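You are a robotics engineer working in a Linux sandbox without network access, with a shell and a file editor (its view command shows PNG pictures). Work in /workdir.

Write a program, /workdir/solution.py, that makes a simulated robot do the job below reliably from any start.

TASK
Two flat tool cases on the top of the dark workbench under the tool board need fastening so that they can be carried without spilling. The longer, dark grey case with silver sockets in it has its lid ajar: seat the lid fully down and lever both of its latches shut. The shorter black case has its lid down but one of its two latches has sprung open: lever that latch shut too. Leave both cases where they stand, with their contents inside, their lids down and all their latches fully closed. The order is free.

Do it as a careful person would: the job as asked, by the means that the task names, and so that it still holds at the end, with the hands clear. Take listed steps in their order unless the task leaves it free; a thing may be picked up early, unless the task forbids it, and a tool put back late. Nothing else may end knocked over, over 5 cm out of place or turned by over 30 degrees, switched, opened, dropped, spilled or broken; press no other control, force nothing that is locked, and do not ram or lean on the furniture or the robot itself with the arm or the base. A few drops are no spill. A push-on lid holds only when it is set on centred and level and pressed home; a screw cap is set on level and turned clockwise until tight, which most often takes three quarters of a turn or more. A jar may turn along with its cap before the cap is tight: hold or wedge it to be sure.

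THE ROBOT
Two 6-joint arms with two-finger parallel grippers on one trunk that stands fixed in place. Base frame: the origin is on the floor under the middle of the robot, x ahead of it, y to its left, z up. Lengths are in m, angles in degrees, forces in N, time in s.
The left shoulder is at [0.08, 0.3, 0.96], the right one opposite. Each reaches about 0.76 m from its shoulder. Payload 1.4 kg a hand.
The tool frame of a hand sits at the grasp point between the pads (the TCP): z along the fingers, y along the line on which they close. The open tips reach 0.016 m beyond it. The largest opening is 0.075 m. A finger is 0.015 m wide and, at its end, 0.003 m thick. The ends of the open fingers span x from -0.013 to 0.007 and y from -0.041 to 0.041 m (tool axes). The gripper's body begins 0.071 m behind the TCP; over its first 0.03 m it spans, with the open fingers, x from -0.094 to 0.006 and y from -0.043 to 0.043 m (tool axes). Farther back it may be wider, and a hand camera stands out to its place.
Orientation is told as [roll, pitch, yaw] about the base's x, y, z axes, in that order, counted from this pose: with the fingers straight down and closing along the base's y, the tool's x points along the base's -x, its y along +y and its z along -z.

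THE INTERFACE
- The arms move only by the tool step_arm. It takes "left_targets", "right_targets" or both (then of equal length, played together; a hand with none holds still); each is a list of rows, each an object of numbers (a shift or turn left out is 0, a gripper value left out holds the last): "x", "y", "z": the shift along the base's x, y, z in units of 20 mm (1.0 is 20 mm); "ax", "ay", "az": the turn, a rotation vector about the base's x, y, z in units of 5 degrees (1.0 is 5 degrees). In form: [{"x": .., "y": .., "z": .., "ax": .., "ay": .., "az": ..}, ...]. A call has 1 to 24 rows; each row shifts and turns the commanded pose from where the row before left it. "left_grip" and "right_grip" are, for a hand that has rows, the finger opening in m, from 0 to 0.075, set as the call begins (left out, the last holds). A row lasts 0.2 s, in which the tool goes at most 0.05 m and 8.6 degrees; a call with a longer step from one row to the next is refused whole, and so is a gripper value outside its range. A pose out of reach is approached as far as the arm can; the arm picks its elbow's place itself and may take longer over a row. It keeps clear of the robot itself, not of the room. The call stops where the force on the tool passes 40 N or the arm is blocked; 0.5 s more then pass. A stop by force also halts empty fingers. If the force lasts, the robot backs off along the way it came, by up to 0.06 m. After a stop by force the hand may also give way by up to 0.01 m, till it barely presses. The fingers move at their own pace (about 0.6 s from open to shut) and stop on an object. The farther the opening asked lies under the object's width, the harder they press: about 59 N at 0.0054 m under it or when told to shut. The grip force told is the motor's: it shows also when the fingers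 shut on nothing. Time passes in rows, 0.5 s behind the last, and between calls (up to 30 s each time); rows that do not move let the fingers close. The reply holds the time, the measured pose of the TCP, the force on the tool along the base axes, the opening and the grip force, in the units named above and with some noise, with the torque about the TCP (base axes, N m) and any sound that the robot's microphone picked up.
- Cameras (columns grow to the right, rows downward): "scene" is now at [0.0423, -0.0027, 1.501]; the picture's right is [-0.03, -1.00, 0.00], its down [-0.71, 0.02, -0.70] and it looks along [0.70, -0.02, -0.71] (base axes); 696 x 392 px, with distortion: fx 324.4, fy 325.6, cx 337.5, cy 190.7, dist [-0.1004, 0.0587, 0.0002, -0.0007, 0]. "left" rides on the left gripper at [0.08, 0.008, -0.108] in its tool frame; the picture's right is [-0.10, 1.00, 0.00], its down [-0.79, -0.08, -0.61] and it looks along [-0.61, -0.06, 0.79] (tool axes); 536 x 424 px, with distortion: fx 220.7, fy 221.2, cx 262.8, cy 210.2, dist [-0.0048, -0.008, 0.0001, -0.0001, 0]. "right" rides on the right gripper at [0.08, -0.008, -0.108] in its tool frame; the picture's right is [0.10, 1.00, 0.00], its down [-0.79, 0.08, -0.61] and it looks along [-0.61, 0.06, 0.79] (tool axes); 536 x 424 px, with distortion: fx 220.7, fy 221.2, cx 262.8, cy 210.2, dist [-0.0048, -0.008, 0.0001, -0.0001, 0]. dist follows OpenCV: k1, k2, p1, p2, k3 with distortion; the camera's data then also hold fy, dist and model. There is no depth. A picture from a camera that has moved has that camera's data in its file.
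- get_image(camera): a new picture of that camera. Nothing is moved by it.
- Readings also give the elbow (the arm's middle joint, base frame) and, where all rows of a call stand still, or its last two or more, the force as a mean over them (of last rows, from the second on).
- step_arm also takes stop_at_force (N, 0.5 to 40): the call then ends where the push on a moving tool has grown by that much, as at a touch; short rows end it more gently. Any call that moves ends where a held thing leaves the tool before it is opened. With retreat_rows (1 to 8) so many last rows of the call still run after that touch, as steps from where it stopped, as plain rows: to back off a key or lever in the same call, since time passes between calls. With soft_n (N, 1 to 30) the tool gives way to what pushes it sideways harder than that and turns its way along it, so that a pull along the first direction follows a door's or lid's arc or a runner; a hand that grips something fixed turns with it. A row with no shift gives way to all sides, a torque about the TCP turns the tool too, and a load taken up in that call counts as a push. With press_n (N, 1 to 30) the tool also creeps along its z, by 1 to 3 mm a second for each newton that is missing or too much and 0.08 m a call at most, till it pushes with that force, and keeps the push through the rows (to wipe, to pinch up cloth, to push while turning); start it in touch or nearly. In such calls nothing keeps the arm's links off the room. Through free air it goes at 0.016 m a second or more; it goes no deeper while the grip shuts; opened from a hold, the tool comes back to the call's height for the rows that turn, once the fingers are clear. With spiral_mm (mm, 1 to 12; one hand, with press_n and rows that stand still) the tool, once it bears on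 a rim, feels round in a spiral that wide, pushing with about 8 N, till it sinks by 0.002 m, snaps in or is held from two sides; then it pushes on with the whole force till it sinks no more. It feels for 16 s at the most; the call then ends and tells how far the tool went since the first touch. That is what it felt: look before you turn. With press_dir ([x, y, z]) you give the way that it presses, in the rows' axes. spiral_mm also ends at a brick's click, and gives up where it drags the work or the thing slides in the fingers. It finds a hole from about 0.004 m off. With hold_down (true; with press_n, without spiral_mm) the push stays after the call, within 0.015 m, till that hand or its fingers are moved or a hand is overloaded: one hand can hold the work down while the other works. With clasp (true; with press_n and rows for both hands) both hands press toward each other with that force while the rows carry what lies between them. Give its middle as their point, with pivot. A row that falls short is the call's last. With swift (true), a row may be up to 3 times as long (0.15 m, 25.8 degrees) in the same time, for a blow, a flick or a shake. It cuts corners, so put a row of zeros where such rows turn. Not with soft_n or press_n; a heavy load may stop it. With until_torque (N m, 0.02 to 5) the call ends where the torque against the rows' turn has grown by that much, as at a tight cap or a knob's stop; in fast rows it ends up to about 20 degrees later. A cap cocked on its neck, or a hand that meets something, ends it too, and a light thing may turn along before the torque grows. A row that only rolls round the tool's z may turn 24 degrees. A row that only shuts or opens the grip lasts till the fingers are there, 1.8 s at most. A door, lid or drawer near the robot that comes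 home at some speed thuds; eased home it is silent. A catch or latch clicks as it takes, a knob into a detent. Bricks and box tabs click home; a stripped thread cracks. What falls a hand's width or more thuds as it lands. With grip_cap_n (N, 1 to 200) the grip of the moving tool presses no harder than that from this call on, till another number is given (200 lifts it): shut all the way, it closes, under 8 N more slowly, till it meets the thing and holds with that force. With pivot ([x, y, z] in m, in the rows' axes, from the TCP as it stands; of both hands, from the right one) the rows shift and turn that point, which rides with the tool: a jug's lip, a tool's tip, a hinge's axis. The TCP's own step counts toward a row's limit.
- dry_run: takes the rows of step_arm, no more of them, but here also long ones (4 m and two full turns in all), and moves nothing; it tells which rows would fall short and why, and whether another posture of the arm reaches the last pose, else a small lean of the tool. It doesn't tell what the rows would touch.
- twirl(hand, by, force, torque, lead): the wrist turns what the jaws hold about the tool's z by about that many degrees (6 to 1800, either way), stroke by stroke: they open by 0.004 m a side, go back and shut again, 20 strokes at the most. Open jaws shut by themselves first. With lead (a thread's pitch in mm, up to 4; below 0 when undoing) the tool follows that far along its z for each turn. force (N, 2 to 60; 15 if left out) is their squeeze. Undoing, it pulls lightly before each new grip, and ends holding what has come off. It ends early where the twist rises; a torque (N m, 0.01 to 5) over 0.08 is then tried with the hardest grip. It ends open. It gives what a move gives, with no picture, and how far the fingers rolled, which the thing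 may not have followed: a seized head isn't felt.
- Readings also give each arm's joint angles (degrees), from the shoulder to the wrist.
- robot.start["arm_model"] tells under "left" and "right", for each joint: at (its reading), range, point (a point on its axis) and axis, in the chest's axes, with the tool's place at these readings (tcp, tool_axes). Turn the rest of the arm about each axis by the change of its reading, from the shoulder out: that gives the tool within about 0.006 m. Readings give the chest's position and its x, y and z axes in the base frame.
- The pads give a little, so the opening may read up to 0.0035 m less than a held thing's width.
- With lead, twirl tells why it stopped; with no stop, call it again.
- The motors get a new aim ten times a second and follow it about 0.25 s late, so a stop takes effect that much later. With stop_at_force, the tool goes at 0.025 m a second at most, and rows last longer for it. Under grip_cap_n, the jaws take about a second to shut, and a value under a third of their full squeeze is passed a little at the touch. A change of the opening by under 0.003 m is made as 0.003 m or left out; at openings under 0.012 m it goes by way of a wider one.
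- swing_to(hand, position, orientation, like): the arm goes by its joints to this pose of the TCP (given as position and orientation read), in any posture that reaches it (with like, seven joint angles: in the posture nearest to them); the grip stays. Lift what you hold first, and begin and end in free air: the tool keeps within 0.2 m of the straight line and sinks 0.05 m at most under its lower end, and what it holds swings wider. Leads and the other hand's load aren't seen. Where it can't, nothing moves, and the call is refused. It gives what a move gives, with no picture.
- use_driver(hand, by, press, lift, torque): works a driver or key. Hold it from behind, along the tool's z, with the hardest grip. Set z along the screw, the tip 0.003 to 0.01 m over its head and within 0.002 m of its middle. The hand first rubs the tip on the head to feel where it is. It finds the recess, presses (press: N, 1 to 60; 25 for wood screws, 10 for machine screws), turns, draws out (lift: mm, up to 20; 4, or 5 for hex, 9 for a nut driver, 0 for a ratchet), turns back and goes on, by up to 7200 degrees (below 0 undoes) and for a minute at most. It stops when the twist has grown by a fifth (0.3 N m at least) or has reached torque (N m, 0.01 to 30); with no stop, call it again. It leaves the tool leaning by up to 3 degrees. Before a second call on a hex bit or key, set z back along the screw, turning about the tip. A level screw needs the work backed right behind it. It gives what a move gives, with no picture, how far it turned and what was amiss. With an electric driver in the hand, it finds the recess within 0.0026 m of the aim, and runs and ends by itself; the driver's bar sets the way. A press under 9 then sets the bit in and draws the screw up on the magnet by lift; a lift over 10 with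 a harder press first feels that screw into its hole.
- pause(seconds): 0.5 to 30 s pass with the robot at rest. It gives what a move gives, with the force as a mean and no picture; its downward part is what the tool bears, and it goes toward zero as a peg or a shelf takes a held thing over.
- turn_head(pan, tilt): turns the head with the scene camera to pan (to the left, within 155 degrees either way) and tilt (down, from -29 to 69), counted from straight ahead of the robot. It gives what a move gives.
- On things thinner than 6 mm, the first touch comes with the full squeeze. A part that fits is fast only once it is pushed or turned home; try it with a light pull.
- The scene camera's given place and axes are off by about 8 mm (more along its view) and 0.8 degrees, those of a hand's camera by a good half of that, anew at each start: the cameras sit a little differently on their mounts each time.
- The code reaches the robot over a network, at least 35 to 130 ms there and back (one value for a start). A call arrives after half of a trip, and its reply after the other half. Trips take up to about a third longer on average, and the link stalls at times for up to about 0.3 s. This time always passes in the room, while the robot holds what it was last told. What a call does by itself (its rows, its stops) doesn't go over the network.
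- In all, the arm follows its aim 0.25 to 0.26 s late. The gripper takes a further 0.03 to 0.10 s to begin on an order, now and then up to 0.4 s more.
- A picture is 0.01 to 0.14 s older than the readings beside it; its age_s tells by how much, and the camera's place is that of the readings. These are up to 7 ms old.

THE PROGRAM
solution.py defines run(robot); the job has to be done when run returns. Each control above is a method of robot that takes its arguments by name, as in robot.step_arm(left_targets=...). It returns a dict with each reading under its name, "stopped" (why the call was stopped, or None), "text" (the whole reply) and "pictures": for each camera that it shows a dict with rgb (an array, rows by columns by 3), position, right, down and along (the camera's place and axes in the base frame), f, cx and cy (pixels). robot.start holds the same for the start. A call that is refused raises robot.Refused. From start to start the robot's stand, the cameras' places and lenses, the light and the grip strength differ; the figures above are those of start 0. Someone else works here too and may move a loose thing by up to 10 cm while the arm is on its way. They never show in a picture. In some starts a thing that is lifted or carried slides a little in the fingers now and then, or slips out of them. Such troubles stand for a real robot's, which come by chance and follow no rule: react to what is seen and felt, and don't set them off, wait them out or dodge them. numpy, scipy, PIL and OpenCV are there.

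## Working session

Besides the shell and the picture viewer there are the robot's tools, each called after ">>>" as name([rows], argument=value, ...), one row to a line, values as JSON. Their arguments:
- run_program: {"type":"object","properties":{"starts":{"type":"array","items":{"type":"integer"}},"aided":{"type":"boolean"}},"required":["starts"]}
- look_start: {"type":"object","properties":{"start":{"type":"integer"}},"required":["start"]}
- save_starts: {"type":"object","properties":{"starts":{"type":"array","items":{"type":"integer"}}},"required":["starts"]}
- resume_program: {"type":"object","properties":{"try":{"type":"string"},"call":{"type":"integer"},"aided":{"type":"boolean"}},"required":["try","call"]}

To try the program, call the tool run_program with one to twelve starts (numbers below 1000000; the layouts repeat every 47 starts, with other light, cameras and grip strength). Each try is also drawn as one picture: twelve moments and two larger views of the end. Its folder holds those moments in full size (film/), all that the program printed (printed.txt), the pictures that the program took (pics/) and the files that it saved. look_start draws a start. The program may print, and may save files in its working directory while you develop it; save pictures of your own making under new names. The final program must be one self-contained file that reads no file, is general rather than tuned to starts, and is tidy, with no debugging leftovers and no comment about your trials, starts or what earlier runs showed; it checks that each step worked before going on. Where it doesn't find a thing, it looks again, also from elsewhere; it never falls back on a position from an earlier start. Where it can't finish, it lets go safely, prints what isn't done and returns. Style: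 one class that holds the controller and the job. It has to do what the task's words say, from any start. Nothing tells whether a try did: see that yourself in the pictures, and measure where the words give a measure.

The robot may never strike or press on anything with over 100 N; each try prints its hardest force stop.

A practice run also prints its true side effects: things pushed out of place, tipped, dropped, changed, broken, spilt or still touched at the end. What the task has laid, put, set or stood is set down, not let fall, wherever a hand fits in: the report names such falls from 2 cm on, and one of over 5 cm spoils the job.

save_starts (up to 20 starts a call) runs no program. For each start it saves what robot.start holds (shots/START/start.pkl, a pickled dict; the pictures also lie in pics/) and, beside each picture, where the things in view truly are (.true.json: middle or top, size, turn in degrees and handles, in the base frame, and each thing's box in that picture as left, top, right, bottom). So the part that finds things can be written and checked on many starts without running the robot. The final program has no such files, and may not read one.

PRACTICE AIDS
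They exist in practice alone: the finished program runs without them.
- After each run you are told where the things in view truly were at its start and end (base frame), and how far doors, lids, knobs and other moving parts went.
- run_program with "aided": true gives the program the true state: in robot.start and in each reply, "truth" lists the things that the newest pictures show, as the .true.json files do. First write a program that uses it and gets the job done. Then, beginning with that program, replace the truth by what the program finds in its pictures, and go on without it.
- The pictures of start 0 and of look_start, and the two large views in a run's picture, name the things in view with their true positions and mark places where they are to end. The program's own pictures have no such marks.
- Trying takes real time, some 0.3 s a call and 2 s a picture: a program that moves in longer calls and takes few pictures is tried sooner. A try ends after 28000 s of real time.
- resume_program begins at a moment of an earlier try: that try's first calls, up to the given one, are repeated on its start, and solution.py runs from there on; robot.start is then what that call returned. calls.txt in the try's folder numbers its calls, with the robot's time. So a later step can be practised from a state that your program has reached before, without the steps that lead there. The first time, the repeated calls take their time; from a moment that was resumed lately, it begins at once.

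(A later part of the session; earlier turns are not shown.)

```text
truly, at the start (base frame, m): bit case left latch middle [0.664, -0.13, 1.087], turned to 80.0 degrees (shut 0.0, open 80.0); socket set case lid middle [0.746, 0.05, 1.136], turned to 29.7 degrees (shut 0.0, open 105.0); socket set case left latch middle [0.67, 0.146, 1.087], turned to 80.0 degrees (shut 0.0, open 80.0); socket set case right latch middle [0.67, -0.046, 1.087], turned to 80.0 degrees (shut 0.0, open 80.0); bit case right latch middle [0.676, -0.27, 1.105], turned to 0.0 degrees (shut 0.0, open 80.0); bit case middle [0.722, -0.2, 1.091], turned -90.0 degrees; quarter-inch socket middle [0.714, 0.155, 1.092], turned -90.0 degrees; bit case lid middle [0.723, -0.2, 1.116], turned to -0.0 degrees (shut 0.0, open 105.0); quarter-inch socket middle [0.714, 0.125, 1.092], turned -90.0 degrees; quarter-inch socket middle [0.714, 0.095, 1.092], turned -90.0 degrees; quarter-inch socket middle [0.714, 0.065, 1.092], turned -90.0 degrees
truly, at the end (base frame, m): bit case left latch middle [0.687, -0.125, 1.105], turned to 0.0 degrees (shut 0.0, open 80.0); socket set case lid middle [0.744, 0.051, 1.115], turned to -0.0 degrees (shut 0.0, open 105.0); socket set case left latch middle [0.691, 0.147, 1.106], turned to 0.0 degrees (shut 0.0, open 80.0); socket set case right latch middle [0.693, -0.045, 1.106], turned to 0.0 degrees (shut 0.0, open 80.0); bit case right latch middle [0.679, -0.265, 1.105], turned to 0.0 degrees (shut 0.0, open 80.0); bit case middle [0.728, -0.197, 1.091], turned -93.0 degrees; bit case lid middle [0.729, -0.197, 1.116], turned to -0.0 degrees (shut 0.0, open 105.0); patch kit case right latch middle [0.818, 0.415, 1.1], turned to 0.0 degrees (shut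 0.0, open 80.0)
truly, parts that move: bit case left latch turns from 0 (shut) to 80 (open) degrees: 80 at the start, 0 to 80 on the way, 0 at the end; socket set case lid turns from 0 (shut) to 105 (open) degrees: 29.7 at the start, -0 to 29.7 on the way, -0 at the end; socket set case left latch turns from 0 (shut) to 80 (open) degrees: 80 at the start, -0 to 80 on the way, 0 at the end; socket set case right latch turns from 0 (shut) to 80 (open) degrees: 80 at the start, -0 to 80 on the way, 0 at the end; bit case right latch turns from 0 (shut) to 80 (open) degrees: 0 at the start, 0 to 0 on the way, 0 at the end; bit case lid turns from 0 (shut) to 105 (open) degrees: -0 at the start, -0 to -0 on the way, -0 at the end; patch kit case right latch turns from 0 (shut) to 80 (open) degrees: 0 at the start, 0 to 0 on the way, 0 at the end; patch kit case lid turns from 0 (shut) to 105 (open) degrees: -0 at the start, -0 to -0 on the way, -0 at the end

start 7771: the program ran to its end; ended at 265 s after 165 calls; force stops 0; side effects: none; picture: runs/043_start7771/film.png
truly, at the start (base frame, m): bit case left latch middle [0.614, -0.08, 1.087], turned to 80.0 degrees (shut 0.0, open 80.0); socket set case lid middle [0.696, 0.1, 1.136], turned to 29.7 degrees (shut 0.0, open 105.0); socket set case left latch middle [0.62, 0.196, 1.087], turned to 80.0 degrees (shut 0.0, open 80.0); socket set case right latch middle [0.62, 0.004, 1.087], turned to 80.0 degrees (shut 0.0, open 80.0); bit case right latch middle [0.626, -0.22, 1.105], turned to 0.0 degrees (shut 0.0, open 80.0); quarter-inch socket middle [0.664, 0.205, 1.092], turned -90.0 degrees; quarter-inch socket middle [0.664, 0.175, 1.092], turned -90.0 degrees; quarter-inch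 socket middle [0.664, 0.145, 1.092], turned -90.0 degrees; bit case middle [0.672, -0.15, 1.091], turned -90.0 degrees; quarter-inch socket middle [0.664, 0.115, 1.092], turned -90.0 degrees; bit case lid middle [0.673, -0.15, 1.116], turned to -0.0 degrees (shut 0.0, open 105.0); quarter-inch socket middle [0.664, 0.085, 1.092], turned -90.0 degrees; socket set case middle [0.682, 0.1, 1.089], turned -90.0 degrees; quarter-inch socket middle [0.664, 0.055, 1.092], turned -90.0 degrees; glove tub middle [0.75, 0.257, 0.665], turned -90.0 degrees
truly, at the end (base frame, m): bit case left latch middle [0.642, -0.07, 1.105], turned to 0.0 degrees (shut 0.0, open 80.0); socket set case lid middle [0.699, 0.102, 1.115], turned to -0.0 degrees (shut 0.0, open 105.0); socket set case left latch middle [0.648, 0.199, 1.106], turned to 0.0 degrees (shut 0.0, open 80.0); socket set case right latch middle [0.645, 0.007, 1.106], turned to 0.0 degrees (shut 0.0, open 80.0); bit case right latch middle [0.625, -0.21, 1.105], turned to 0.0 degrees (shut 0.0, open 80.0); bit case middle [0.678, -0.145, 1.091], turned -97.0 degrees; bit case lid middle [0.68, -0.146, 1.116], turned to 0.0 degrees (shut 0.0, open 105.0); socket set case middle [0.696, 0.102, 1.089], turned -91.0 degrees; patch kit case right latch middle [0.768, 0.465, 1.1], turned to 0.0 degrees (shut 0.0, open 80.0); bench mat middle [0.81, -0.393, 1.076], turned -89.0 degrees; patch kit case left latch middle [0.758, 0.539, 1.1], turned to 0.0 degrees (shut 0.0, open 80.0)
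truly, parts that move: bit case left latch turns from 0 (shut) to 80 (open) degrees: 80 at the start, 0 to 80 on the way, 0 at the end; socket set case lid turns from 0 (shut) to 105 (open) degrees: 29.7 at the start, -0 to 29.7 on the way, -0 at the end; socket set case left latch turns from 0 (shut) to 80 (open) degrees: 80 at the start, -0 to 80 on the way, 0 at the end; socket set case right latch turns from 0 (shut) to 80 (open) degrees: 80 at the start, -0 to 80 on the way, 0 at the end; bit case right latch turns from 0 (shut) to 80 (open) degrees: 0 at the start, 0 to 0 on the way, 0 at the end; bit case lid turns from 0 (shut) to 105 (open) degrees: -0 at the start, -0 to -0 on the way, 0 at the end; patch kit case right latch turns from 0 (shut) to 80 (open) degrees: 0 at the start, 0 to 0 on the way, 0 at the end; patch kit case left latch turns from 0 (shut) to 80 (open) degrees: 0 at the start, 0 to 0 on the way, 0 at the end

start 9042: the program ran to its end; ended at 295 s after 179 calls; force stops 0; side effects: none; picture: runs/043_start9042/film.png
truly, at the start (base frame, m): bit case left latch middle [0.614, -0.13, 1.087], turned to 80.0 degrees (shut 0.0, open 80.0); socket set case lid middle [0.696, 0.05, 1.136], turned to 29.7 degrees (shut 0.0, open 105.0); socket set case left latch middle [0.62, 0.146, 1.087], turned to 80.0 degrees (shut 0.0, open 80.0); socket set case right latch middle [0.62, -0.046, 1.087], turned to 80.0 degrees (shut 0.0, open 80.0); bit case right latch middle [0.626, -0.27, 1.105], turned to 0.0 degrees (shut 0.0, open 80.0); bit case middle [0.672, -0.2, 1.091], turned -90.0 degrees; quarter-inch socket middle [0.664, 0.155, 1.092], turned -90.0 degrees; bit case lid middle [0.673, -0.2, 1.116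], turned to -0.0 degrees (shut 0.0, open 105.0); quarter-inch socket middle [0.664, 0.125, 1.092], turned -90.0 degrees; quarter-inch socket middle [0.664, 0.095, 1.092], turned -90.0 degrees; quarter-inch socket middle [0.664, 0.065, 1.092], turned -90.0 degrees; glove tub middle [0.75, 0.207, 0.665], turned -90.0 degrees; quarter-inch socket middle [0.664, 0.035, 1.092], turned -90.0 degrees; socket set case middle [0.682, 0.05, 1.089], turned -90.0 degrees; patch kit case right latch middle [0.768, 0.415, 1.1], turned to 0.0 degrees (shut 0.0, open 80.0); quarter-inch socket middle [0.664, 0.005, 1.092], turned -90.0 degrees
truly, at the end (base frame, m): bit case left latch middle [0.638, -0.125, 1.105], turned to 0.0 degrees (shut 0.0, open 80.0); socket set case lid middle [0.696, 0.05, 1.115], turned to -0.0 degrees (shut 0.0, open 105.0); socket set case left latch middle [0.644, 0.146, 1.106], turned to 0.0 degrees (shut 0.0, open 80.0); socket set case right latch middle [0.643, -0.046, 1.106], turned to 0.0 degrees (shut 0.0, open 80.0); bit case right latch middle [0.629, -0.265, 1.105], turned to 0.0 degrees (shut 0.0, open 80.0); bit case middle [0.679, -0.198, 1.091], turned -93.0 degrees; bit case lid middle [0.68, -0.198, 1.116], turned to -0.0 degrees (shut 0.0, open 105.0); patch kit case right latch middle [0.768, 0.415, 1.1], turned to 0.0 degrees (shut 0.0, open 80.0); patch kit case left latch middle [0.758, 0.489, 1.1], turned to 0.0 degrees (shut 0.0, open 80.0); socket set case middle [0.693, 0.05, 1.089], turned -90.0 degrees; saddle bag middle [0.73, 0.579, 1.095], turned -80.0 degrees; patch kit case middle [0.802, 0.457, 1.087], turned -82.0 degrees; patch kit case lid middle [0.804, 0.458, 1.107], turned to -0.0 degrees (shut 0.0, open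 105.0); bench mat middle [0.81, -0.443, 1.076], turned -89.0 degrees
truly, parts that move: bit case left latch turns from 0 (shut) to 80 (open) degrees: 80 at the start, -0 to 80 on the way, 0 at the end; socket set case lid turns from 0 (shut) to 105 (open) degrees: 29.7 at the start, -0 to 29.7 on the way, -0 at the end; socket set case left latch turns from 0 (shut) to 80 (open) degrees: 80 at the start, -0 to 80 on the way, 0 at the end; socket set case right latch turns from 0 (shut) to 80 (open) degrees: 80 at the start, 0 to 80 on the way, 0 at the end; bit case right latch turns from 0 (shut) to 80 (open) degrees: 0 at the start, 0 to 0 on the way, 0 at the end; bit case lid turns from 0 (shut) to 105 (open) degrees: -0 at the start, -0 to -0 on the way, -0 at the end; patch kit case right latch turns from 0 (shut) to 80 (open) degrees: 0 at the start, 0 to 0 on the way, 0 at the end; patch kit case left latch turns from 0 (shut) to 80 (open) degrees: 0 at the start, 0 to 0 on the way, 0 at the end
socket case: the right hand does not see it clearly

start 15303: the program ran to its end; ended at 259 s after 161 calls; force stops 0; side effects: none; picture: runs/043_start15303/film.png
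truly, at the start (base frame, m): bit case left latch middle [0.614, -0.18, 1.087], turned to 80.0 degrees (shut 0.0, open 80.0); socket set case lid middle [0.696, 0.0, 1.136], turned to 29.7 degrees (shut 0.0, open 105.0); socket set case left latch middle [0.62, 0.096, 1.087], turned to 80.0 degrees (shut 0.0, open 80.0); socket set case right latch middle [0.62, -0.096, 1.087], turned to 80.0 degrees (shut 0.0, open 80.0); bit case right latch middle [0.626, -0.32, 1.105], turned to 0.0 degrees (shut 0.0, open 80.0); bit case middle [0.672, -0.25, 1.091], turned -90.0 degrees; bit case lid middle [0.673, -0.25, 1.116], turned to -0.0 degrees (shut 0.0, open 105.0); quarter-inch socket middle [0.664, 0.105, 1.092], turned -90.0 degrees; quarter-inch socket middle [0.664, 0.075, 1.092], turned -90.0 degrees; quarter-inch socket middle [0.664, 0.045, 1.092], turned -90.0 degrees; quarter-inch socket middle [0.664, -0.045, 1.092], turned -90.0 degrees; patch kit case right latch middle [0.768, 0.365, 1.1], turned to 0.0 degrees (shut 0.0, open 80.0); boxed brake pads middle [0.735, 0.487, 0.681], turned -91.0 degrees; glove tub middle [0.75, 0.157, 0.665], turned -90.0 degrees; quarter-inch socket middle [0.664, 0.015, 1.092], turned -90.0 degrees; patch kit case left latch middle [0.758, 0.439, 1.1], turned to 0.0 degrees (shut 0.0, open 80.0)
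truly, at the end (base frame, m): bit case left latch middle [0.637, -0.176, 1.105], turned to 0.0 degrees (shut 0.0, open 80.0); socket set case lid middle [0.7, -0.001, 1.115], turned to -0.0 degrees (shut 0.0, open 105.0); socket set case left latch middle [0.648, 0.095, 1.106], turned to 0.0 degrees (shut 0.0, open 80.0); socket set case right latch middle [0.648, -0.098, 1.106], turned to 0.0 degrees (shut 0.0, open 80.0); bit case right latch middle [0.629, -0.316, 1.105], turned to 0.0 degrees (shut 0.0, open 80.0); bit case middle [0.678, -0.249, 1.091], turned -93.0 degrees; bit case lid middle [0.679, -0.249, 1.116], turned to -0.0 degrees (shut 0.0, open 105.0); patch kit case right latch middle [0.768, 0.365, 1.1], turned to 0.0 degrees (shut 0.0, open 80.0); patch kit case left latch middle [0.758, 0.439, 1.1], turned to 0.0 degrees (shut 0.0, open 80.0); saddle bag middle [0.73, 0.529, 1.095], turned -80.0 degrees; patch kit case middle [0.802, 0.407, 1.087], turned -82.0 degrees; patch kit case lid middle [0.804, 0.408, 1.107], turned to -0.0 degrees (shut 0.0, open 105.0)
truly, parts that move: bit case left latch turns from 0 (shut) to 80 (open) degrees: 80 at the start, -0 to 80 on the way, 0 at the end; socket set case lid turns from 0 (shut) to 105 (open) degrees: 29.7 at the start, -0 to 29.7 on the way, -0 at the end; socket set case left latch turns from 0 (shut) to 80 (open) degrees: 80 at the start, -0 to 80 on the way, 0 at the end; socket set case right latch turns from 0 (shut) to 80 (open) degrees: 80 at the start, 0 to 80 on the way, 0 at the end; bit case right latch turns from 0 (shut) to 80 (open) degrees: 0 at the start, 0 to 0 on the way, 0 at the end; bit case lid turns from 0 (shut) to 105 (open) degrees: -0 at the start, -0 to -0 on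 the way, -0 at the end; patch kit case right latch turns from 0 (shut) to 80 (open) degrees: 0 at the start, 0 to 0 on the way, 0 at the end; patch kit case left latch turns from 0 (shut) to 80 (open) degrees: 0 at the start, 0 to 0 on the way, 0 at the end

start 28464: the program ran to its end; ended at 267 s after 156 calls; force stops 0; side effects: none; picture: runs/043_start28464/film.png
truly, at the start (base frame, m): bit case left latch middle [0.614, -0.08, 1.087], turned to 80.0 degrees (shut 0.0, open 80.0); socket set case lid middle [0.696, 0.1, 1.136], turned to 29.7 degrees (shut 0.0, open 105.0); socket set case left latch middle [0.62, 0.196, 1.087], turned to 80.0 degrees (shut 0.0, open 80.0); socket set case right latch middle [0.62, 0.004, 1.087], turned to 80.0 degrees (shut 0.0, open 80.0); bit case right latch middle [0.626, -0.22, 1.105], turned to 0.0 degrees (shut 0.0, open 80.0); quarter-inch socket middle [0.664, 0.205, 1.092], turned -90.0 degrees; quarter-inch socket middle [0.664, 0.175, 1.092], turned -90.0 degrees; quarter-inch socket middle [0.664, 0.145, 1.092], turned -90.0 degrees; bit case middle [0.672, -0.15, 1.091], turned -90.0 degrees; quarter-inch socket middle [0.664, 0.115, 1.092], turned -90.0 degrees; bit case lid middle [0.673, -0.15, 1.116], turned to -0.0 degrees (shut 0.0, open 105.0); quarter-inch socket middle [0.664, 0.085, 1.092], turned -90.0 degrees; socket set case middle [0.682, 0.1, 1.089], turned -90.0 degrees; glove tub middle [0.75, 0.257, 0.665], turned -90.0 degrees; quarter-inch socket middle [0.664, 0.055, 1.092], turned -90.0 degrees
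truly, at the end (base frame, m): bit case left latch middle [0.635, -0.075, 1.105], turned to 0.0 degrees (shut 0.0, open 80.0); socket set case lid middle [0.699, 0.099, 1.115], turned to -0.0 degrees (shut 0.0, open 105.0); socket set case left latch middle [0.65, 0.196, 1.106], turned to 0.0 degrees (shut 0.0, open 80.0); socket set case right latch middle [0.644, 0.004, 1.106], turned to 0.0 degrees (shut 0.0, open 80.0); bit case right latch middle [0.627, -0.215, 1.105], turned to 0.0 degrees (shut 0.0, open 80.0); bit case middle [0.676, -0.148, 1.091], turned -93.0 degrees; bit case lid middle [0.678, -0.148, 1.116], turned to -0.0 degrees (shut 0.0, open 105.0); socket set case middle [0.697, 0.099, 1.089], turned -92.0 degrees; patch kit case right latch middle [0.768, 0.465, 1.1], turned to 0.0 degrees (shut 0.0, open 80.0); patch kit case left latch middle [0.758, 0.539, 1.1], turned to 0.0 degrees (shut 0.0, open 80.0); bench mat middle [0.81, -0.393, 1.076], turned -89.0 degrees
truly, parts that move: bit case left latch turns from 0 (shut) to 80 (open) degrees: 80 at the start, 0 to 80 on the way, 0 at the end; socket set case lid turns from 0 (shut) to 105 (open) degrees: 29.7 at the start, -0 to 29.7 on the way, -0 at the end; socket set case left latch turns from 0 (shut) to 80 (open) degrees: 80 at the start, -0 to 80 on the way, 0 at the end; socket set case right latch turns from 0 (shut) to 80 (open) degrees: 80 at the start, -0 to 80 on the way, 0 at the end; bit case right latch turns from 0 (shut) to 80 (open) degrees: 0 at the start, 0 to 0 on the way, 0 at the end; bit case lid turns from 0 (shut) to 105 (open) degrees: -0 at the start, -0 to -0 on the way, -0 at the end; patch kit case right latch turns from 0 (shut) to 80 (open) degrees: 0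 at the start, 0 to 0 on the way, 0 at the end; patch kit case left latch turns from 0 (shut) to 80 (open) degrees: 0 at the start, 0 to 0 on the way, 0 at the end

start 50905: the program ran to its end; ended at 280 s after 165 calls; force stops 0; side effects: none; picture: runs/043_start50905/film.png
truly, at the start (base frame, m): bit case left latch middle [0.614, -0.18, 1.087], turned to 80.0 degrees (shut 0.0, open 80.0); socket set case lid middle [0.696, 0.0, 1.136], turned to 29.7 degrees (shut 0.0, open 105.0); socket set case left latch middle [0.62, 0.096, 1.087], turned to 80.0 degrees (shut 0.0, open 80.0); socket set case right latch middle [0.62, -0.096, 1.087], turned to 80.0 degrees (shut 0.0, open 80.0); bit case right latch middle [0.626, -0.32, 1.105], turned to 0.0 degrees (shut 0.0, open 80.0); bit case middle [0.672, -0.25, 1.091], turned -90.0 degrees; bit case lid middle [0.673, -0.25, 1.116], turned to -0.0 degrees (shut 0.0, open 105.0); quarter-inch socket middle [0.664, 0.105, 1.092], turned -90.0 degrees; quarter-inch socket middle [0.664, 0.075, 1.092], turned -90.0 degrees; quarter-inch socket middle [0.664, 0.045, 1.092], turned -90.0 degrees; quarter-inch socket middle [0.664, -0.045, 1.092], turned -90.0 degrees; patch kit case right latch middle [0.768, 0.365, 1.1], turned to 0.0 degrees (shut 0.0, open 80.0); boxed brake pads middle [0.735, 0.487, 0.681], turned -91.0 degrees; glove tub middle [0.75, 0.157, 0.665], turned -90.0 degrees; patch kit case left latch middle [0.758, 0.439, 1.1], turned to 0.0 degrees (shut 0.0, open 80.0); quarter-inch socket middle [0.664, 0.015, 1.092], turned -90.0 degrees
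truly, at the end (base frame, m): bit case left latch middle [0.639, -0.175, 1.105], turned to 0.0 degrees (shut 0.0, open 80.0); socket set case lid middle [0.697, -0.002, 1.115], turned to -0.0 degrees (shut 0.0, open 105.0); socket set case left latch middle [0.648, 0.096, 1.106], turned to 0.0 degrees (shut 0.0, open 80.0); socket set case right latch middle [0.643, -0.097, 1.106], turned to 0.0 degrees (shut 0.0, open 80.0); bit case right latch middle [0.631, -0.316, 1.105], turned to 0.0 degrees (shut 0.0, open 80.0); bit case middle [0.68, -0.248, 1.091], turned -93.0 degrees; bit case lid middle [0.682, -0.248, 1.117], turned to -0.0 degrees (shut 0.0, open 105.0); quarter-inch socket middle [0.68, 0.104, 1.092], turned -91.0 degrees; patch kit case right latch middle [0.768, 0.365, 1.1], turned to 0.0 degrees (shut 0.0, open 80.0); patch kit case left latch middle [0.758, 0.439, 1.1], turned to 0.0 degrees (shut 0.0, open 80.0); saddle bag middle [0.73, 0.529, 1.095], turned -80.0 degrees; patch kit case middle [0.802, 0.407, 1.087], turned -82.0 degrees; patch kit case lid middle [0.804, 0.408, 1.107], turned to -0.0 degrees (shut 0.0, open 105.0)
truly, parts that move: bit case left latch turns from 0 (shut) to 80 (open) degrees: 80 at the start, -0 to 80 on the way, 0 at the end; socket set case lid turns from 0 (shut) to 105 (open) degrees: 29.7 at the start, -0 to 29.7 on the way, -0 at the end; socket set case left latch turns from 0 (shut) to 80 (open) degrees: 80 at the start, 0 to 80 on the way, 0 at the end; socket set case right latch turns from 0 (shut) to 80 (open) degrees: 80 at the start, -0 to 80 on the way, 0 at the end; bit case right latch turns from 0 (shut) to 80 (open) degrees: 0 at the start, 0 to 0 on the way, 0 at the end; bit case lid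 turns from 0 (shut) to 105 (open) degrees: -0 at the start, -0 to -0 on the way, -0 at the end; patch kit case right latch turns from 0 (shut) to 80 (open) degrees: 0 at the start, 0 to 0 on the way, 0 at the end; patch kit case left latch turns from 0 (shut) to 80 (open) degrees: 0 at the start, 0 to 0 on the way, 0 at the end

start 123456: the program ran to its end; ended at 256 s after 156 calls; force stops 0; side effects: none; picture: runs/043_start123456/film.png
truly, at the start (base frame, m): bit case left latch middle [0.614, -0.18, 1.087], turned to 80.0 degrees (shut 0.0, open 80.0); socket set case lid middle [0.696, 0.0, 1.136], turned to 29.7 degrees (shut 0.0, open 105.0); socket set case left latch middle [0.62, 0.096, 1.087], turned to 80.0 degrees (shut 0.0, open 80.0); socket set case right latch middle [0.62, -0.096, 1.087], turned to 80.0 degrees (shut 0.0, open 80.0); bit case right latch middle [0.626, -0.32, 1.105], turned to 0.0 degrees (shut 0.0, open 80.0); bit case middle [0.672, -0.25, 1.091], turned -90.0 degrees; bit case lid middle [0.673, -0.25, 1.116], turned to -0.0 degrees (shut 0.0, open 105.0); quarter-inch socket middle [0.664, 0.105, 1.092], turned -90.0 degrees; quarter-inch socket middle [0.664, 0.075, 1.092], turned -90.0 degrees; quarter-inch socket middle [0.664, -0.045, 1.092], turned -90.0 degrees; quarter-inch socket middle [0.664, 0.045, 1.092], turned -90.0 degrees; patch kit case right latch middle [0.768, 0.365, 1.1], turned to 0.0 degrees (shut 0.0, open 80.0); boxed brake pads middle [0.735, 0.487, 0.681], turned -91.0 degrees; glove tub middle [0.75, 0.157, 0.665], turned -90.0 degrees; patch kit case left latch middle [0.758, 0.439, 1.1], turned to 0.0 degrees (shut 0.0, open 80.0); quarter-inch socket middle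 [0.664, -0.015, 1.092], turned -90.0 degrees
truly, at the end (base frame, m): bit case left latch middle [0.638, -0.172, 1.105], turned to 0.0 degrees (shut 0.0, open 80.0); socket set case lid middle [0.699, -0.002, 1.115], turned to -0.0 degrees (shut 0.0, open 105.0); socket set case left latch middle [0.648, 0.095, 1.106], turned to 0.0 degrees (shut 0.0, open 80.0); socket set case right latch middle [0.646, -0.098, 1.106], turned to 0.0 degrees (shut 0.0, open 80.0); bit case right latch middle [0.624, -0.312, 1.105], turned to 0.0 degrees (shut 0.0, open 80.0); bit case middle [0.676, -0.247, 1.091], turned -96.0 degrees; bit case lid middle [0.677, -0.247, 1.116], turned to -0.0 degrees (shut 0.0, open 105.0); patch kit case right latch middle [0.768, 0.365, 1.1], turned to 0.0 degrees (shut 0.0, open 80.0); patch kit case left latch middle [0.758, 0.439, 1.1], turned to 0.0 degrees (shut 0.0, open 80.0); saddle bag middle [0.73, 0.529, 1.095], turned -80.0 degrees; patch kit case middle [0.802, 0.407, 1.087], turned -82.0 degrees; patch kit case lid middle [0.804, 0.408, 1.107], turned to -0.0 degrees (shut 0.0, open 105.0)
truly, parts that move: bit case left latch turns from 0 (shut) to 80 (open) degrees: 80 at the start, -0 to 80 on the way, 0 at the end; socket set case lid turns from 0 (shut) to 105 (open) degrees: 29.7 at the start, -0 to 29.7 on the way, -0 at the end; socket set case left latch turns from 0 (shut) to 80 (open) degrees: 80 at the start, -0 to 80 on the way, 0 at the end; socket set case right latch turns from 0 (shut) to 80 (open) degrees: 80 at the start, -0 to 80 on the way, 0 at the end; bit case right latch turns from 0 (shut) to 80 (open) degrees: 0 at the start, 0 to 0 on the way, 0 at the end; bit case lid turns from 0 (shut) to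 105 (open) degrees: -0 at the start, -0 to -0 on the way, -0 at the end; patch kit case right latch turns from 0 (shut) to 80 (open) degrees: 0 at the start, 0 to 0 on the way, 0 at the end; patch kit case left latch turns from 0 (shut) to 80 (open) degrees: 0 at the start, 0 to 0 on the way, 0 at the end

start 400007: the program ran to its end; ended at 259 s after 155 calls; force stops 0; side effects: none; picture: runs/043_start400007/film.png
truly, at the start (base frame, m): bit case left latch middle [0.614, -0.13, 1.087], turned to 80.0 degrees (shut 0.0, open 80.0); socket set case lid middle [0.696, 0.05, 1.136], turned to 29.7 degrees (shut 0.0, open 105.0); socket set case left latch middle [0.62, 0.146, 1.087], turned to 80.0 degrees (shut 0.0, open 80.0); socket set case right latch middle [0.62, -0.046, 1.087], turned to 80.0 degrees (shut 0.0, open 80.0); bit case right latch middle [0.626, -0.27, 1.105], turned to 0.0 degrees (shut 0.0, open 80.0); bit case middle [0.672, -0.2, 1.091], turned -90.0 degrees; quarter-inch socket middle [0.664, 0.155, 1.092], turned -90.0 degrees; bit case lid middle [0.673, -0.2, 1.116], turned to -0.0 degrees (shut 0.0, open 105.0); quarter-inch socket middle [0.664, 0.125, 1.092], turned -90.0 degrees; quarter-inch socket middle [0.664, 0.095, 1.092], turned -90.0 degrees; quarter-inch socket middle [0.664, 0.065, 1.092], turned -90.0 degrees; glove tub middle [0.75, 0.207, 0.665], turned -90.0 degrees; quarter-inch socket middle [0.664, 0.035, 1.092], turned -90.0 degrees; socket set case middle [0.682, 0.05, 1.089], turned -90.0 degrees; patch kit case right latch middle [0.768, 0.415, 1.1], turned to 0.0 degrees (shut 0.0, open 80.0); quarter-inch socket middle [0.664, 0.005, 1.092], turned -90.0 degrees
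truly, at the end (base frame, m): bit case left latch middle [0.636, -0.124, 1.105], turned to 0.0 degrees (shut 0.0, open 80.0); socket set case lid middle [0.696, 0.051, 1.115], turned to -0.0 degrees (shut 0.0, open 105.0); socket set case left latch middle [0.644, 0.147, 1.106], turned to 0.0 degrees (shut 0.0, open 80.0); socket set case right latch middle [0.644, -0.045, 1.106], turned to 0.0 degrees (shut 0.0, open 80.0); bit case right latch middle [0.625, -0.264, 1.105], turned to 0.0 degrees (shut 0.0, open 80.0); bit case middle [0.676, -0.198, 1.091], turned -94.0 degrees; bit case lid middle [0.677, -0.198, 1.116], turned to -0.0 degrees (shut 0.0, open 105.0); patch kit case right latch middle [0.768, 0.415, 1.1], turned to 0.0 degrees (shut 0.0, open 80.0); patch kit case left latch middle [0.758, 0.489, 1.1], turned to 0.0 degrees (shut 0.0, open 80.0); socket set case middle [0.693, 0.051, 1.089], turned -90.0 degrees; saddle bag middle [0.73, 0.579, 1.095], turned -80.0 degrees; patch kit case middle [0.802, 0.457, 1.087], turned -82.0 degrees; patch kit case lid middle [0.804, 0.458, 1.107], turned to -0.0 degrees (shut 0.0, open 105.0); bench mat middle [0.81, -0.443, 1.076], turned -89.0 degrees
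truly, parts that move: bit case left latch turns from 0 (shut) to 80 (open) degrees: 80 at the start, 0 to 80 on the way, 0 at the end; socket set case lid turns from 0 (shut) to 105 (open) degrees: 29.7 at the start, -0 to 29.7 on the way, -0 at the end; socket set case left latch turns from 0 (shut) to 80 (open) degrees: 80 at the start, 0 to 80 on the way, 0 at the end; socket set case right latch turns from 0 (shut) to 80 (open) degrees: 80 at the start, -0 to 80 on the way, 0 at the end; bit case right latch turns from 0 (shut) to 80 (open) degrees: 0 at the start, 0 to 0 on the way, 0 at the end; bit case lid turns from 0 (shut) to 105 (open) degrees: -0 at the start, -0 to -0 on the way, -0 at the end; patch kit case right latch turns from 0 (shut) to 80 (open) degrees: 0 at the start, 0 to 0 on the way, 0 at the end; patch kit case left latch turns from 0 (shut) to 80 (open) degrees: 0 at the start, 0 to 0 on the way, 0 at the end

start 987658: the program ran to its end; ended at 262 s after 161 calls; force stops 0; side effects: none; picture: runs/043_start987658/film.png
truly, at the start (base frame, m): bit case left latch middle [0.564, -0.13, 1.087], turned to 80.0 degrees (shut 0.0, open 80.0); socket set case lid middle [0.646, 0.05, 1.136], turned to 29.7 degrees (shut 0.0, open 105.0); socket set case left latch middle [0.57, 0.146, 1.087], turned to 80.0 degrees (shut 0.0, open 80.0); socket set case right latch middle [0.57, -0.046, 1.087], turned to 80.0 degrees (shut 0.0, open 80.0); bit case right latch middle [0.576, -0.27, 1.105], turned to 0.0 degrees (shut 0.0, open 80.0); bit case middle [0.622, -0.2, 1.091], turned -90.0 degrees; quarter-inch socket middle [0.614, 0.155, 1.092], turned -90.0 degrees; bit case lid middle [0.623, -0.2, 1.116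], turned to -0.0 degrees (shut 0.0, open 105.0); quarter-inch socket middle [0.614, 0.125, 1.092], turned -90.0 degrees; quarter-inch socket middle [0.614, 0.095, 1.092], turned -90.0 degrees; quarter-inch socket middle [0.614, 0.065, 1.092], turned -90.0 degrees; glove tub middle [0.7, 0.207, 0.665], turned -90.0 degrees; socket set case middle [0.632, 0.05, 1.089], turned -90.0 degrees; quarter-inch socket middle [0.614, 0.035, 1.092], turned -90.0 degrees; patch kit case right latch middle [0.718, 0.415, 1.1], turned to 0.0 degrees (shut 0.0, open 80.0); pannier bag middle [0.78, 0.387, 0.764], turned -90.0 degrees
truly, at the end (base frame, m): bit case left latch middle [0.596, -0.117, 1.105], turned to 0.0 degrees (shut 0.0, open 80.0); socket set case lid middle [0.647, 0.05, 1.115], turned to -0.0 degrees (shut 0.0, open 105.0); socket set case left latch middle [0.595, 0.146, 1.106], turned to 0.0 degrees (shut 0.0, open 80.0); socket set case right latch middle [0.595, -0.046, 1.106], turned to 0.0 degrees (shut 0.0, open 80.0); bit case right latch middle [0.57, -0.255, 1.105], turned to 0.0 degrees (shut 0.0, open 80.0); bit case middle [0.627, -0.194, 1.091], turned -101.0 degrees; bit case lid middle [0.629, -0.194, 1.116], turned to -0.0 degrees (shut 0.0, open 105.0); patch kit case right latch middle [0.718, 0.415, 1.1], turned to 0.0 degrees (shut 0.0, open 80.0); patch kit case left latch middle [0.708, 0.489, 1.1], turned to 0.0 degrees (shut 0.0, open 80.0); socket set case middle [0.645, 0.05, 1.089], turned -90.0 degrees; saddle bag middle [0.68, 0.579, 1.095], turned -80.0 degrees; patch kit case middle [0.752, 0.457, 1.087], turned -82.0 degrees; bench mat middle [0.76, -0.443, 1.076], turned -89.0 degrees; patch kit case lid middle [0.754,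 0.458, 1.107], turned to -0.0 degrees (shut 0.0, open 105.0)
truly, parts that move: bit case left latch turns from 0 (shut) to 80 (open) degrees: 80 at the start, 0 to 80 on the way, 0 at the end; socket set case lid turns from 0 (shut) to 105 (open) degrees: 29.7 at the start, -0 to 29.7 on the way, -0 at the end; socket set case left latch turns from 0 (shut) to 80 (open) degrees: 80 at the start, -0 to 80 on the way, 0 at the end; socket set case right latch turns from 0 (shut) to 80 (open) degrees: 80 at the start, 0 to 80 on the way, 0 at the end; bit case right latch turns from 0 (shut) to 80 (open) degrees: 0 at the start, 0 to 0 on the way, 0 at the end; bit case lid turns from 0 (shut) to 105 (open) degrees: -0 at the start, -0 to -0 on the way, -0 at the end; patch kit case right latch turns from 0 (shut) to 80 (open) degrees: 0 at the start, 0 to 0 on the way, 0 at the end; patch kit case left latch turns from 0 (shut) to 80 (open) degrees: 0 at the start, 0 to 0 on the way, 0 at the end
```

```bash
cd /workdir; for d in runs/043_start*; do echo "== $d: $(cat $d/printed.txt | tr '\n' '|')"; done; md5sum solution.py runs/043_start987658/solution.py runs/042_start100/solution.py; grep -n "open(\|truth\|pickle" solution.py; head -5 runs/043_start4799/calls.txt | cut -c1-200; for d in runs/042_start* runs/043_start*; do echo "$d calls $(wc -l < $d/calls.txt) pics $(ls $d/pics | grep -c png)"; done
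```

```text
== runs/043_start123456: 
== runs/043_start15303: 
== runs/043_start2017: 
== runs/043_start28464: 
== runs/043_start3518: 
== runs/043_start400007: 
== runs/043_start4799: 
== runs/043_start50905: 
== runs/043_start6230: 
== runs/043_start7771: 
== runs/043_start9042: socket case: the right hand does not see it clearly|
== runs/043_start987658: 
c8ad693e59aa341d4af9810c00d4e4f8  solution.py
c8ad693e59aa341d4af9810c00d4e4f8  runs/043_start987658/solution.py
c8ad693e59aa341d4af9810c00d4e4f8  runs/042_start100/solution.py
1 0.8 s step_arm
2 3.2 s step_arm
3 4.1 s step_arm
4 6.5 s step_arm
5 6.6 s get_image
runs/042_start100 calls 156 pics 30
runs/042_start101 calls 164 pics 30
runs/042_start102 calls 167 pics 30
runs/042_start103 calls 166 pics 30
runs/042_start104 calls 159 pics 30
runs/042_start105 calls 160 pics 30
runs/042_start106 calls 159 pics 30
runs/042_start107 calls 163 pics 30
runs/042_start108 calls 156 pics 30
runs/042_start109 calls 175 pics 36
runs/042_start110 calls 161 pics 30
runs/042_start111 calls 166 pics 30
runs/043_start123456 calls 156 pics 31
runs/043_start15303 calls 161 pics 30
runs/043_start2017 calls 163 pics 30
runs/043_start28464 calls 156 pics 30
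runs/043_start3518 calls 165 pics 30
runs/043_start400007 calls 155 pics 30
runs/043_start4799 calls 186 pics 33
runs/043_start50905 calls 165 pics 30
runs/043_start6230 calls 160 pics 30
runs/043_start7771 calls 165 pics 30
runs/043_start9042 calls 179 pics 34
runs/043_start987658 calls 161 pics 30
```

View /workdir/runs/043_start987658/film.png

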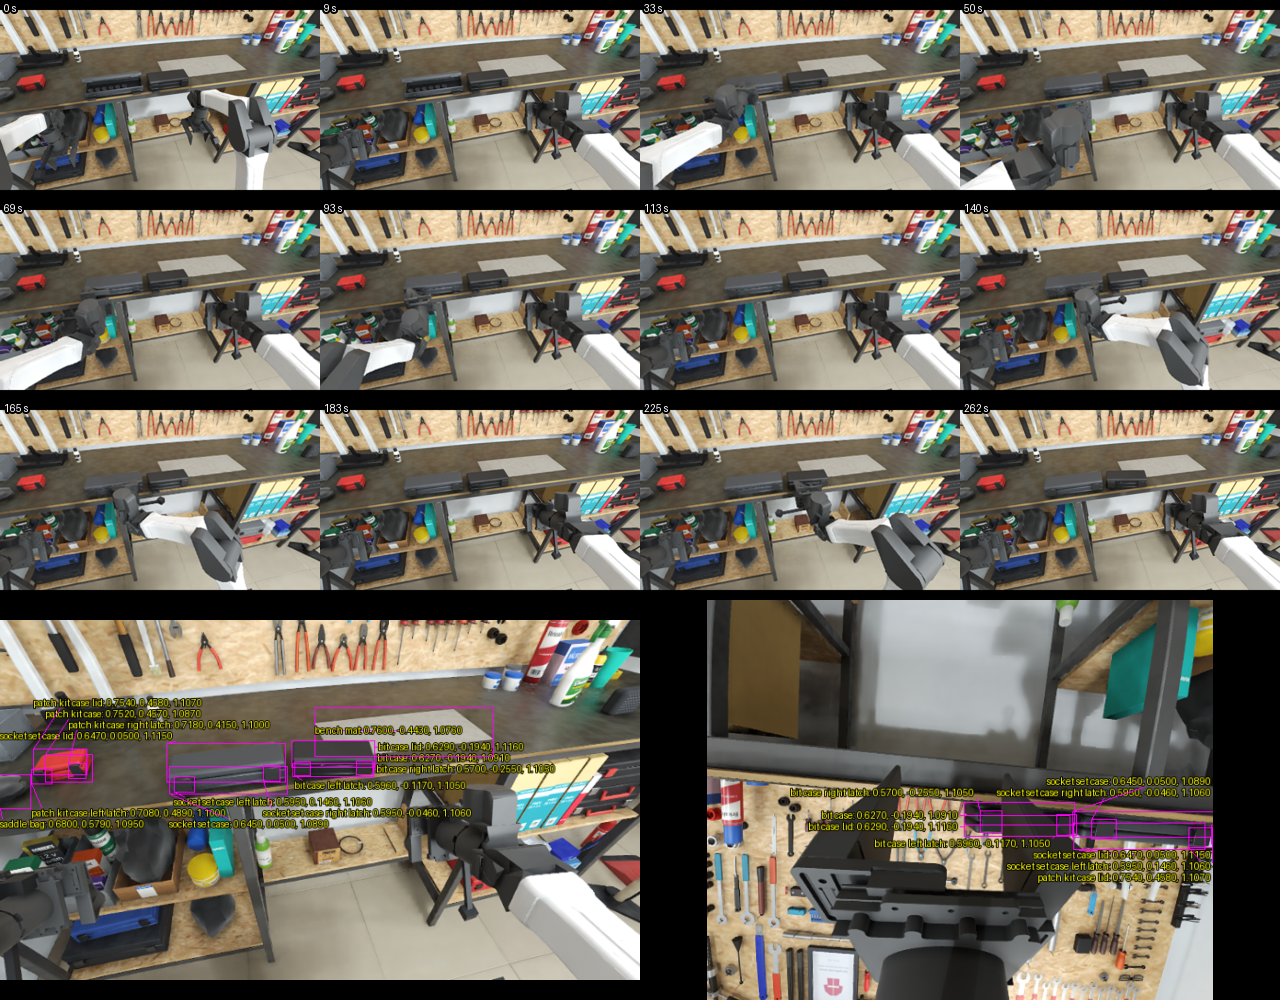

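```bash
cd /workdir; ls runs/043_start4799/pics | grep png | tr '\n' ' '; echo; ls runs/043_start3518/pics | grep png | tr '\n' ' '; echo; ls runs/043_start123456/pics | grep png | tr '\n' ' '; echo; python - <<'E'
import glob,cv2,numpy as np
fs=[f for f in sorted(glob.glob('runs/043_start4799/pics/*.png')) if 'scene' not in f]
ims=[]
for f in fs:
    a=cv2.resize(cv2.imread(f),(322,254))[::-1,::-1].copy()
    a=(255*(a/255.)**0.7).astype(np.uint8)
    cv2.putText(a,f.split('/')[-1],(5,18),0,.55,(0,255,255),2); ims.append(a)
while len(ims)%5: ims.append(np.zeros_like(ims[0]))
cv2.imwrite('v/check4799.png',np.vstack([np.hstack(ims[i:i+5]) for i in range(0,len(ims),5)]))
E
```

```text
000_left.png 000_right.png 000_scene.png 006_scene.png 007_scene.png 008_scene.png 010_left.png 022_scene.png 024_left.png 028_scene.png 031_left.png 035_left.png 057_left.png 065_left.png 082_scene.png 084_right.png 088_right.png 105_right.png 111_right.png 121_right.png 126_right.png 135_right.png 149_scene.png 151_left.png 155_scene.png 157_right.png 160_scene.png 162_right.png 165_right.png 185_right.png 194_right.png 209_scene.png 211_right.png 
000_left.png 000_right.png 000_scene.png 006_scene.png 007_scene.png 008_scene.png 010_right.png 024_scene.png 026_right.png 030_scene.png 032_left.png 036_left.png 055_left.png 062_left.png 079_scene.png 081_right.png 085_right.png 103_right.png 112_right.png 127_scene.png 129_right.png 133_scene.png 136_right.png 139_scene.png 142_right.png 145_right.png 163_right.png 173_right.png 187_scene.png 189_right.png 
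000_left.png 000_right.png 000_scene.png 006_scene.png 007_scene.png 008_scene.png 010_right.png 022_scene.png 024_right.png 028_scene.png 030_left.png 034_left.png 051_left.png 058_left.png 076_scene.png 078_right.png 082_right.png 098_right.png 103_right.png 106_right.png 119_scene.png 121_right.png 125_scene.png 127_right.png 130_scene.png 132_right.png 135_right.png 156_right.png 165_right.png 177_scene.png 179_right.png 
```

View /workdir/v/check4799.png

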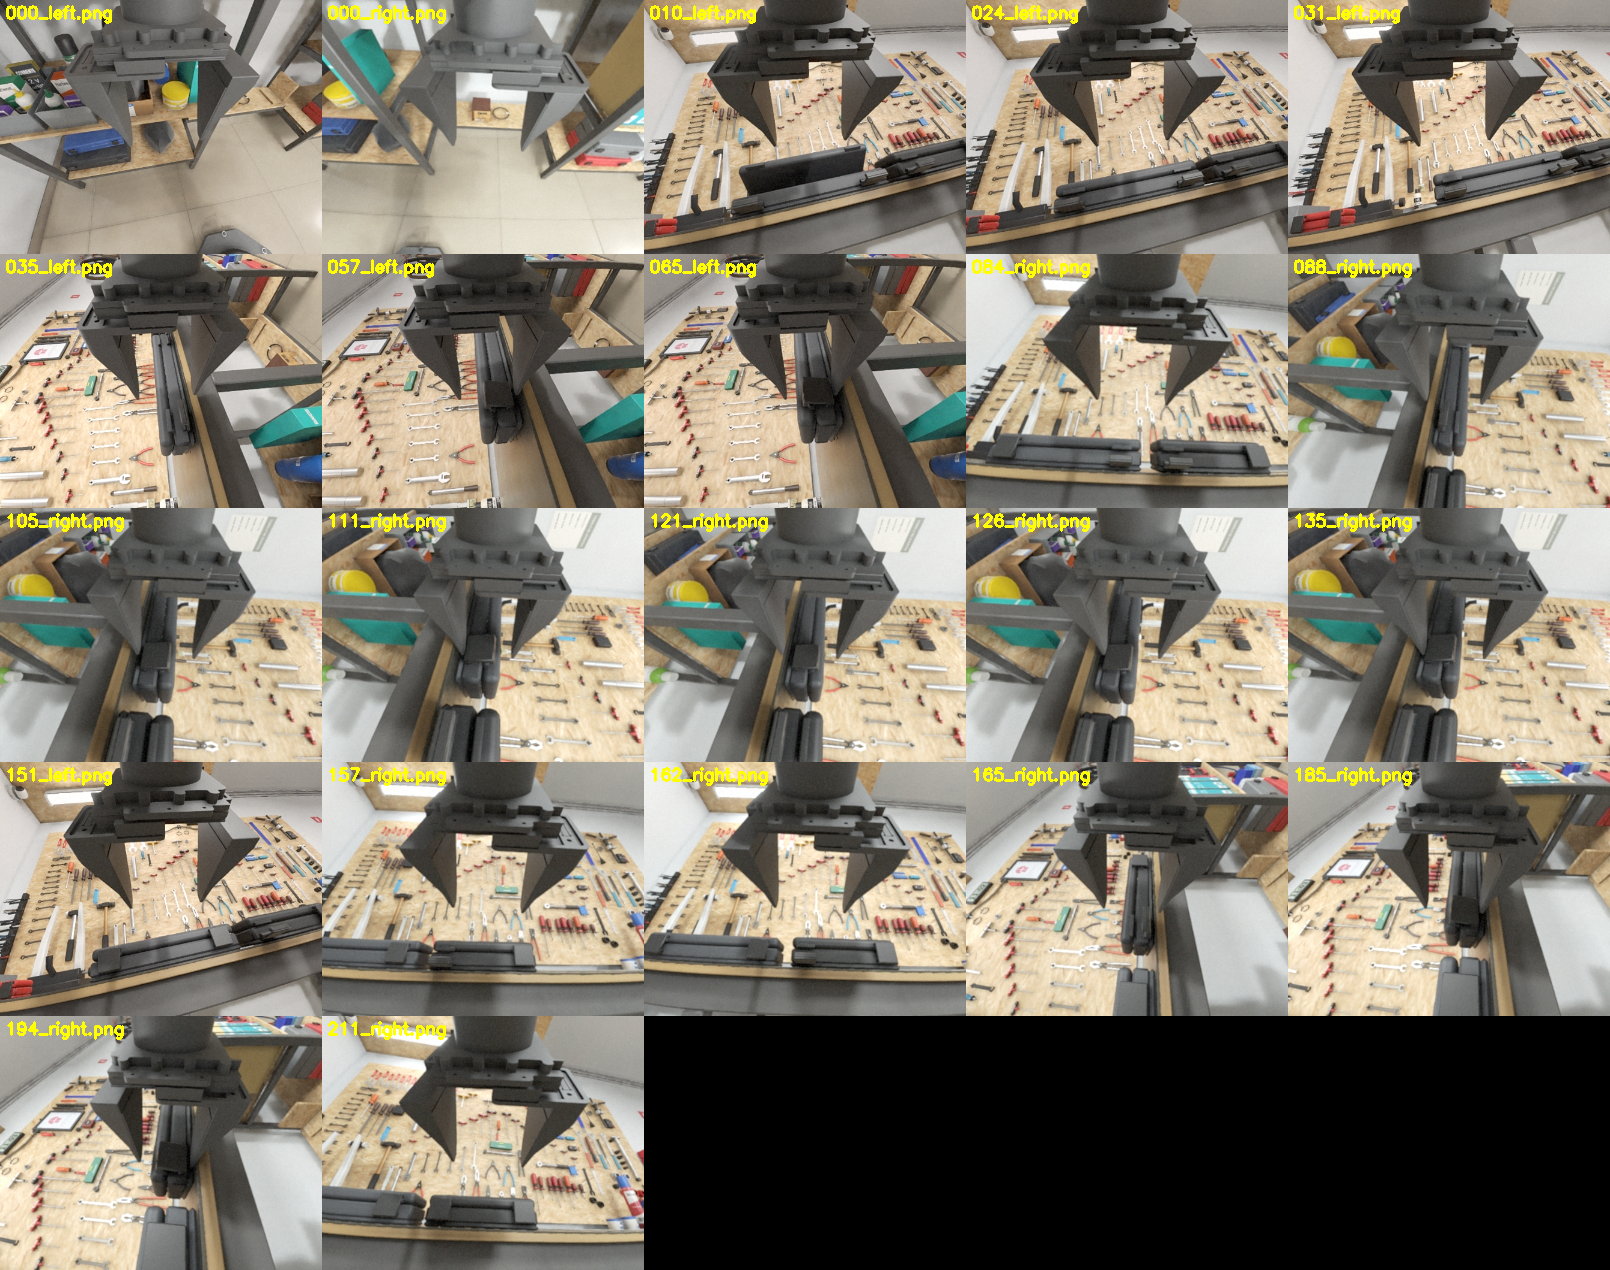

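```bash
cd /workdir; sed -n 92,132p runs/043_start4799/calls.txt | tr '\n' ';'
```

```text
92 155.4 s step_arm;93 155.5 s get_image;94 157.9 s step_arm;95 159.1 s step_arm;96 159.9 s step_arm;97 160.8 s step_arm;98 162.2 s step_arm;99 163.6 s step_arm;100 164.9 s step_arm;101 165.9 s step_arm;102 166.0 s get_image;103 168.5 s step_arm;104 169.6 s step_arm;105 170.4 s step_arm;106 170.6 s get_image;107 173.2 s step_arm;108 174.1 s step_arm;109 174.9 s step_arm;110 176.1 s step_arm;111 176.9 s step_arm;112 178.0 s step_arm;113 178.8 s step_arm;114 178.9 s get_image;115 181.5 s step_arm;116 182.8 s step_arm;117 183.6 s step_arm;118 184.4 s step_arm;119 185.2 s step_arm;120 187.1 s step_arm;121 192.2 s step_arm;122 193.0 s step_arm;123 194.4 s step_arm;124 195.8 s step_arm;125 197.2 s step_arm;126 200.7 s step_arm;127 200.8 s get_image;128 204.8 s step_arm;129 204.8 s get_image;130 210.6 s step_arm;131 212.8 s step_arm;132 212.9 s get_image;
```

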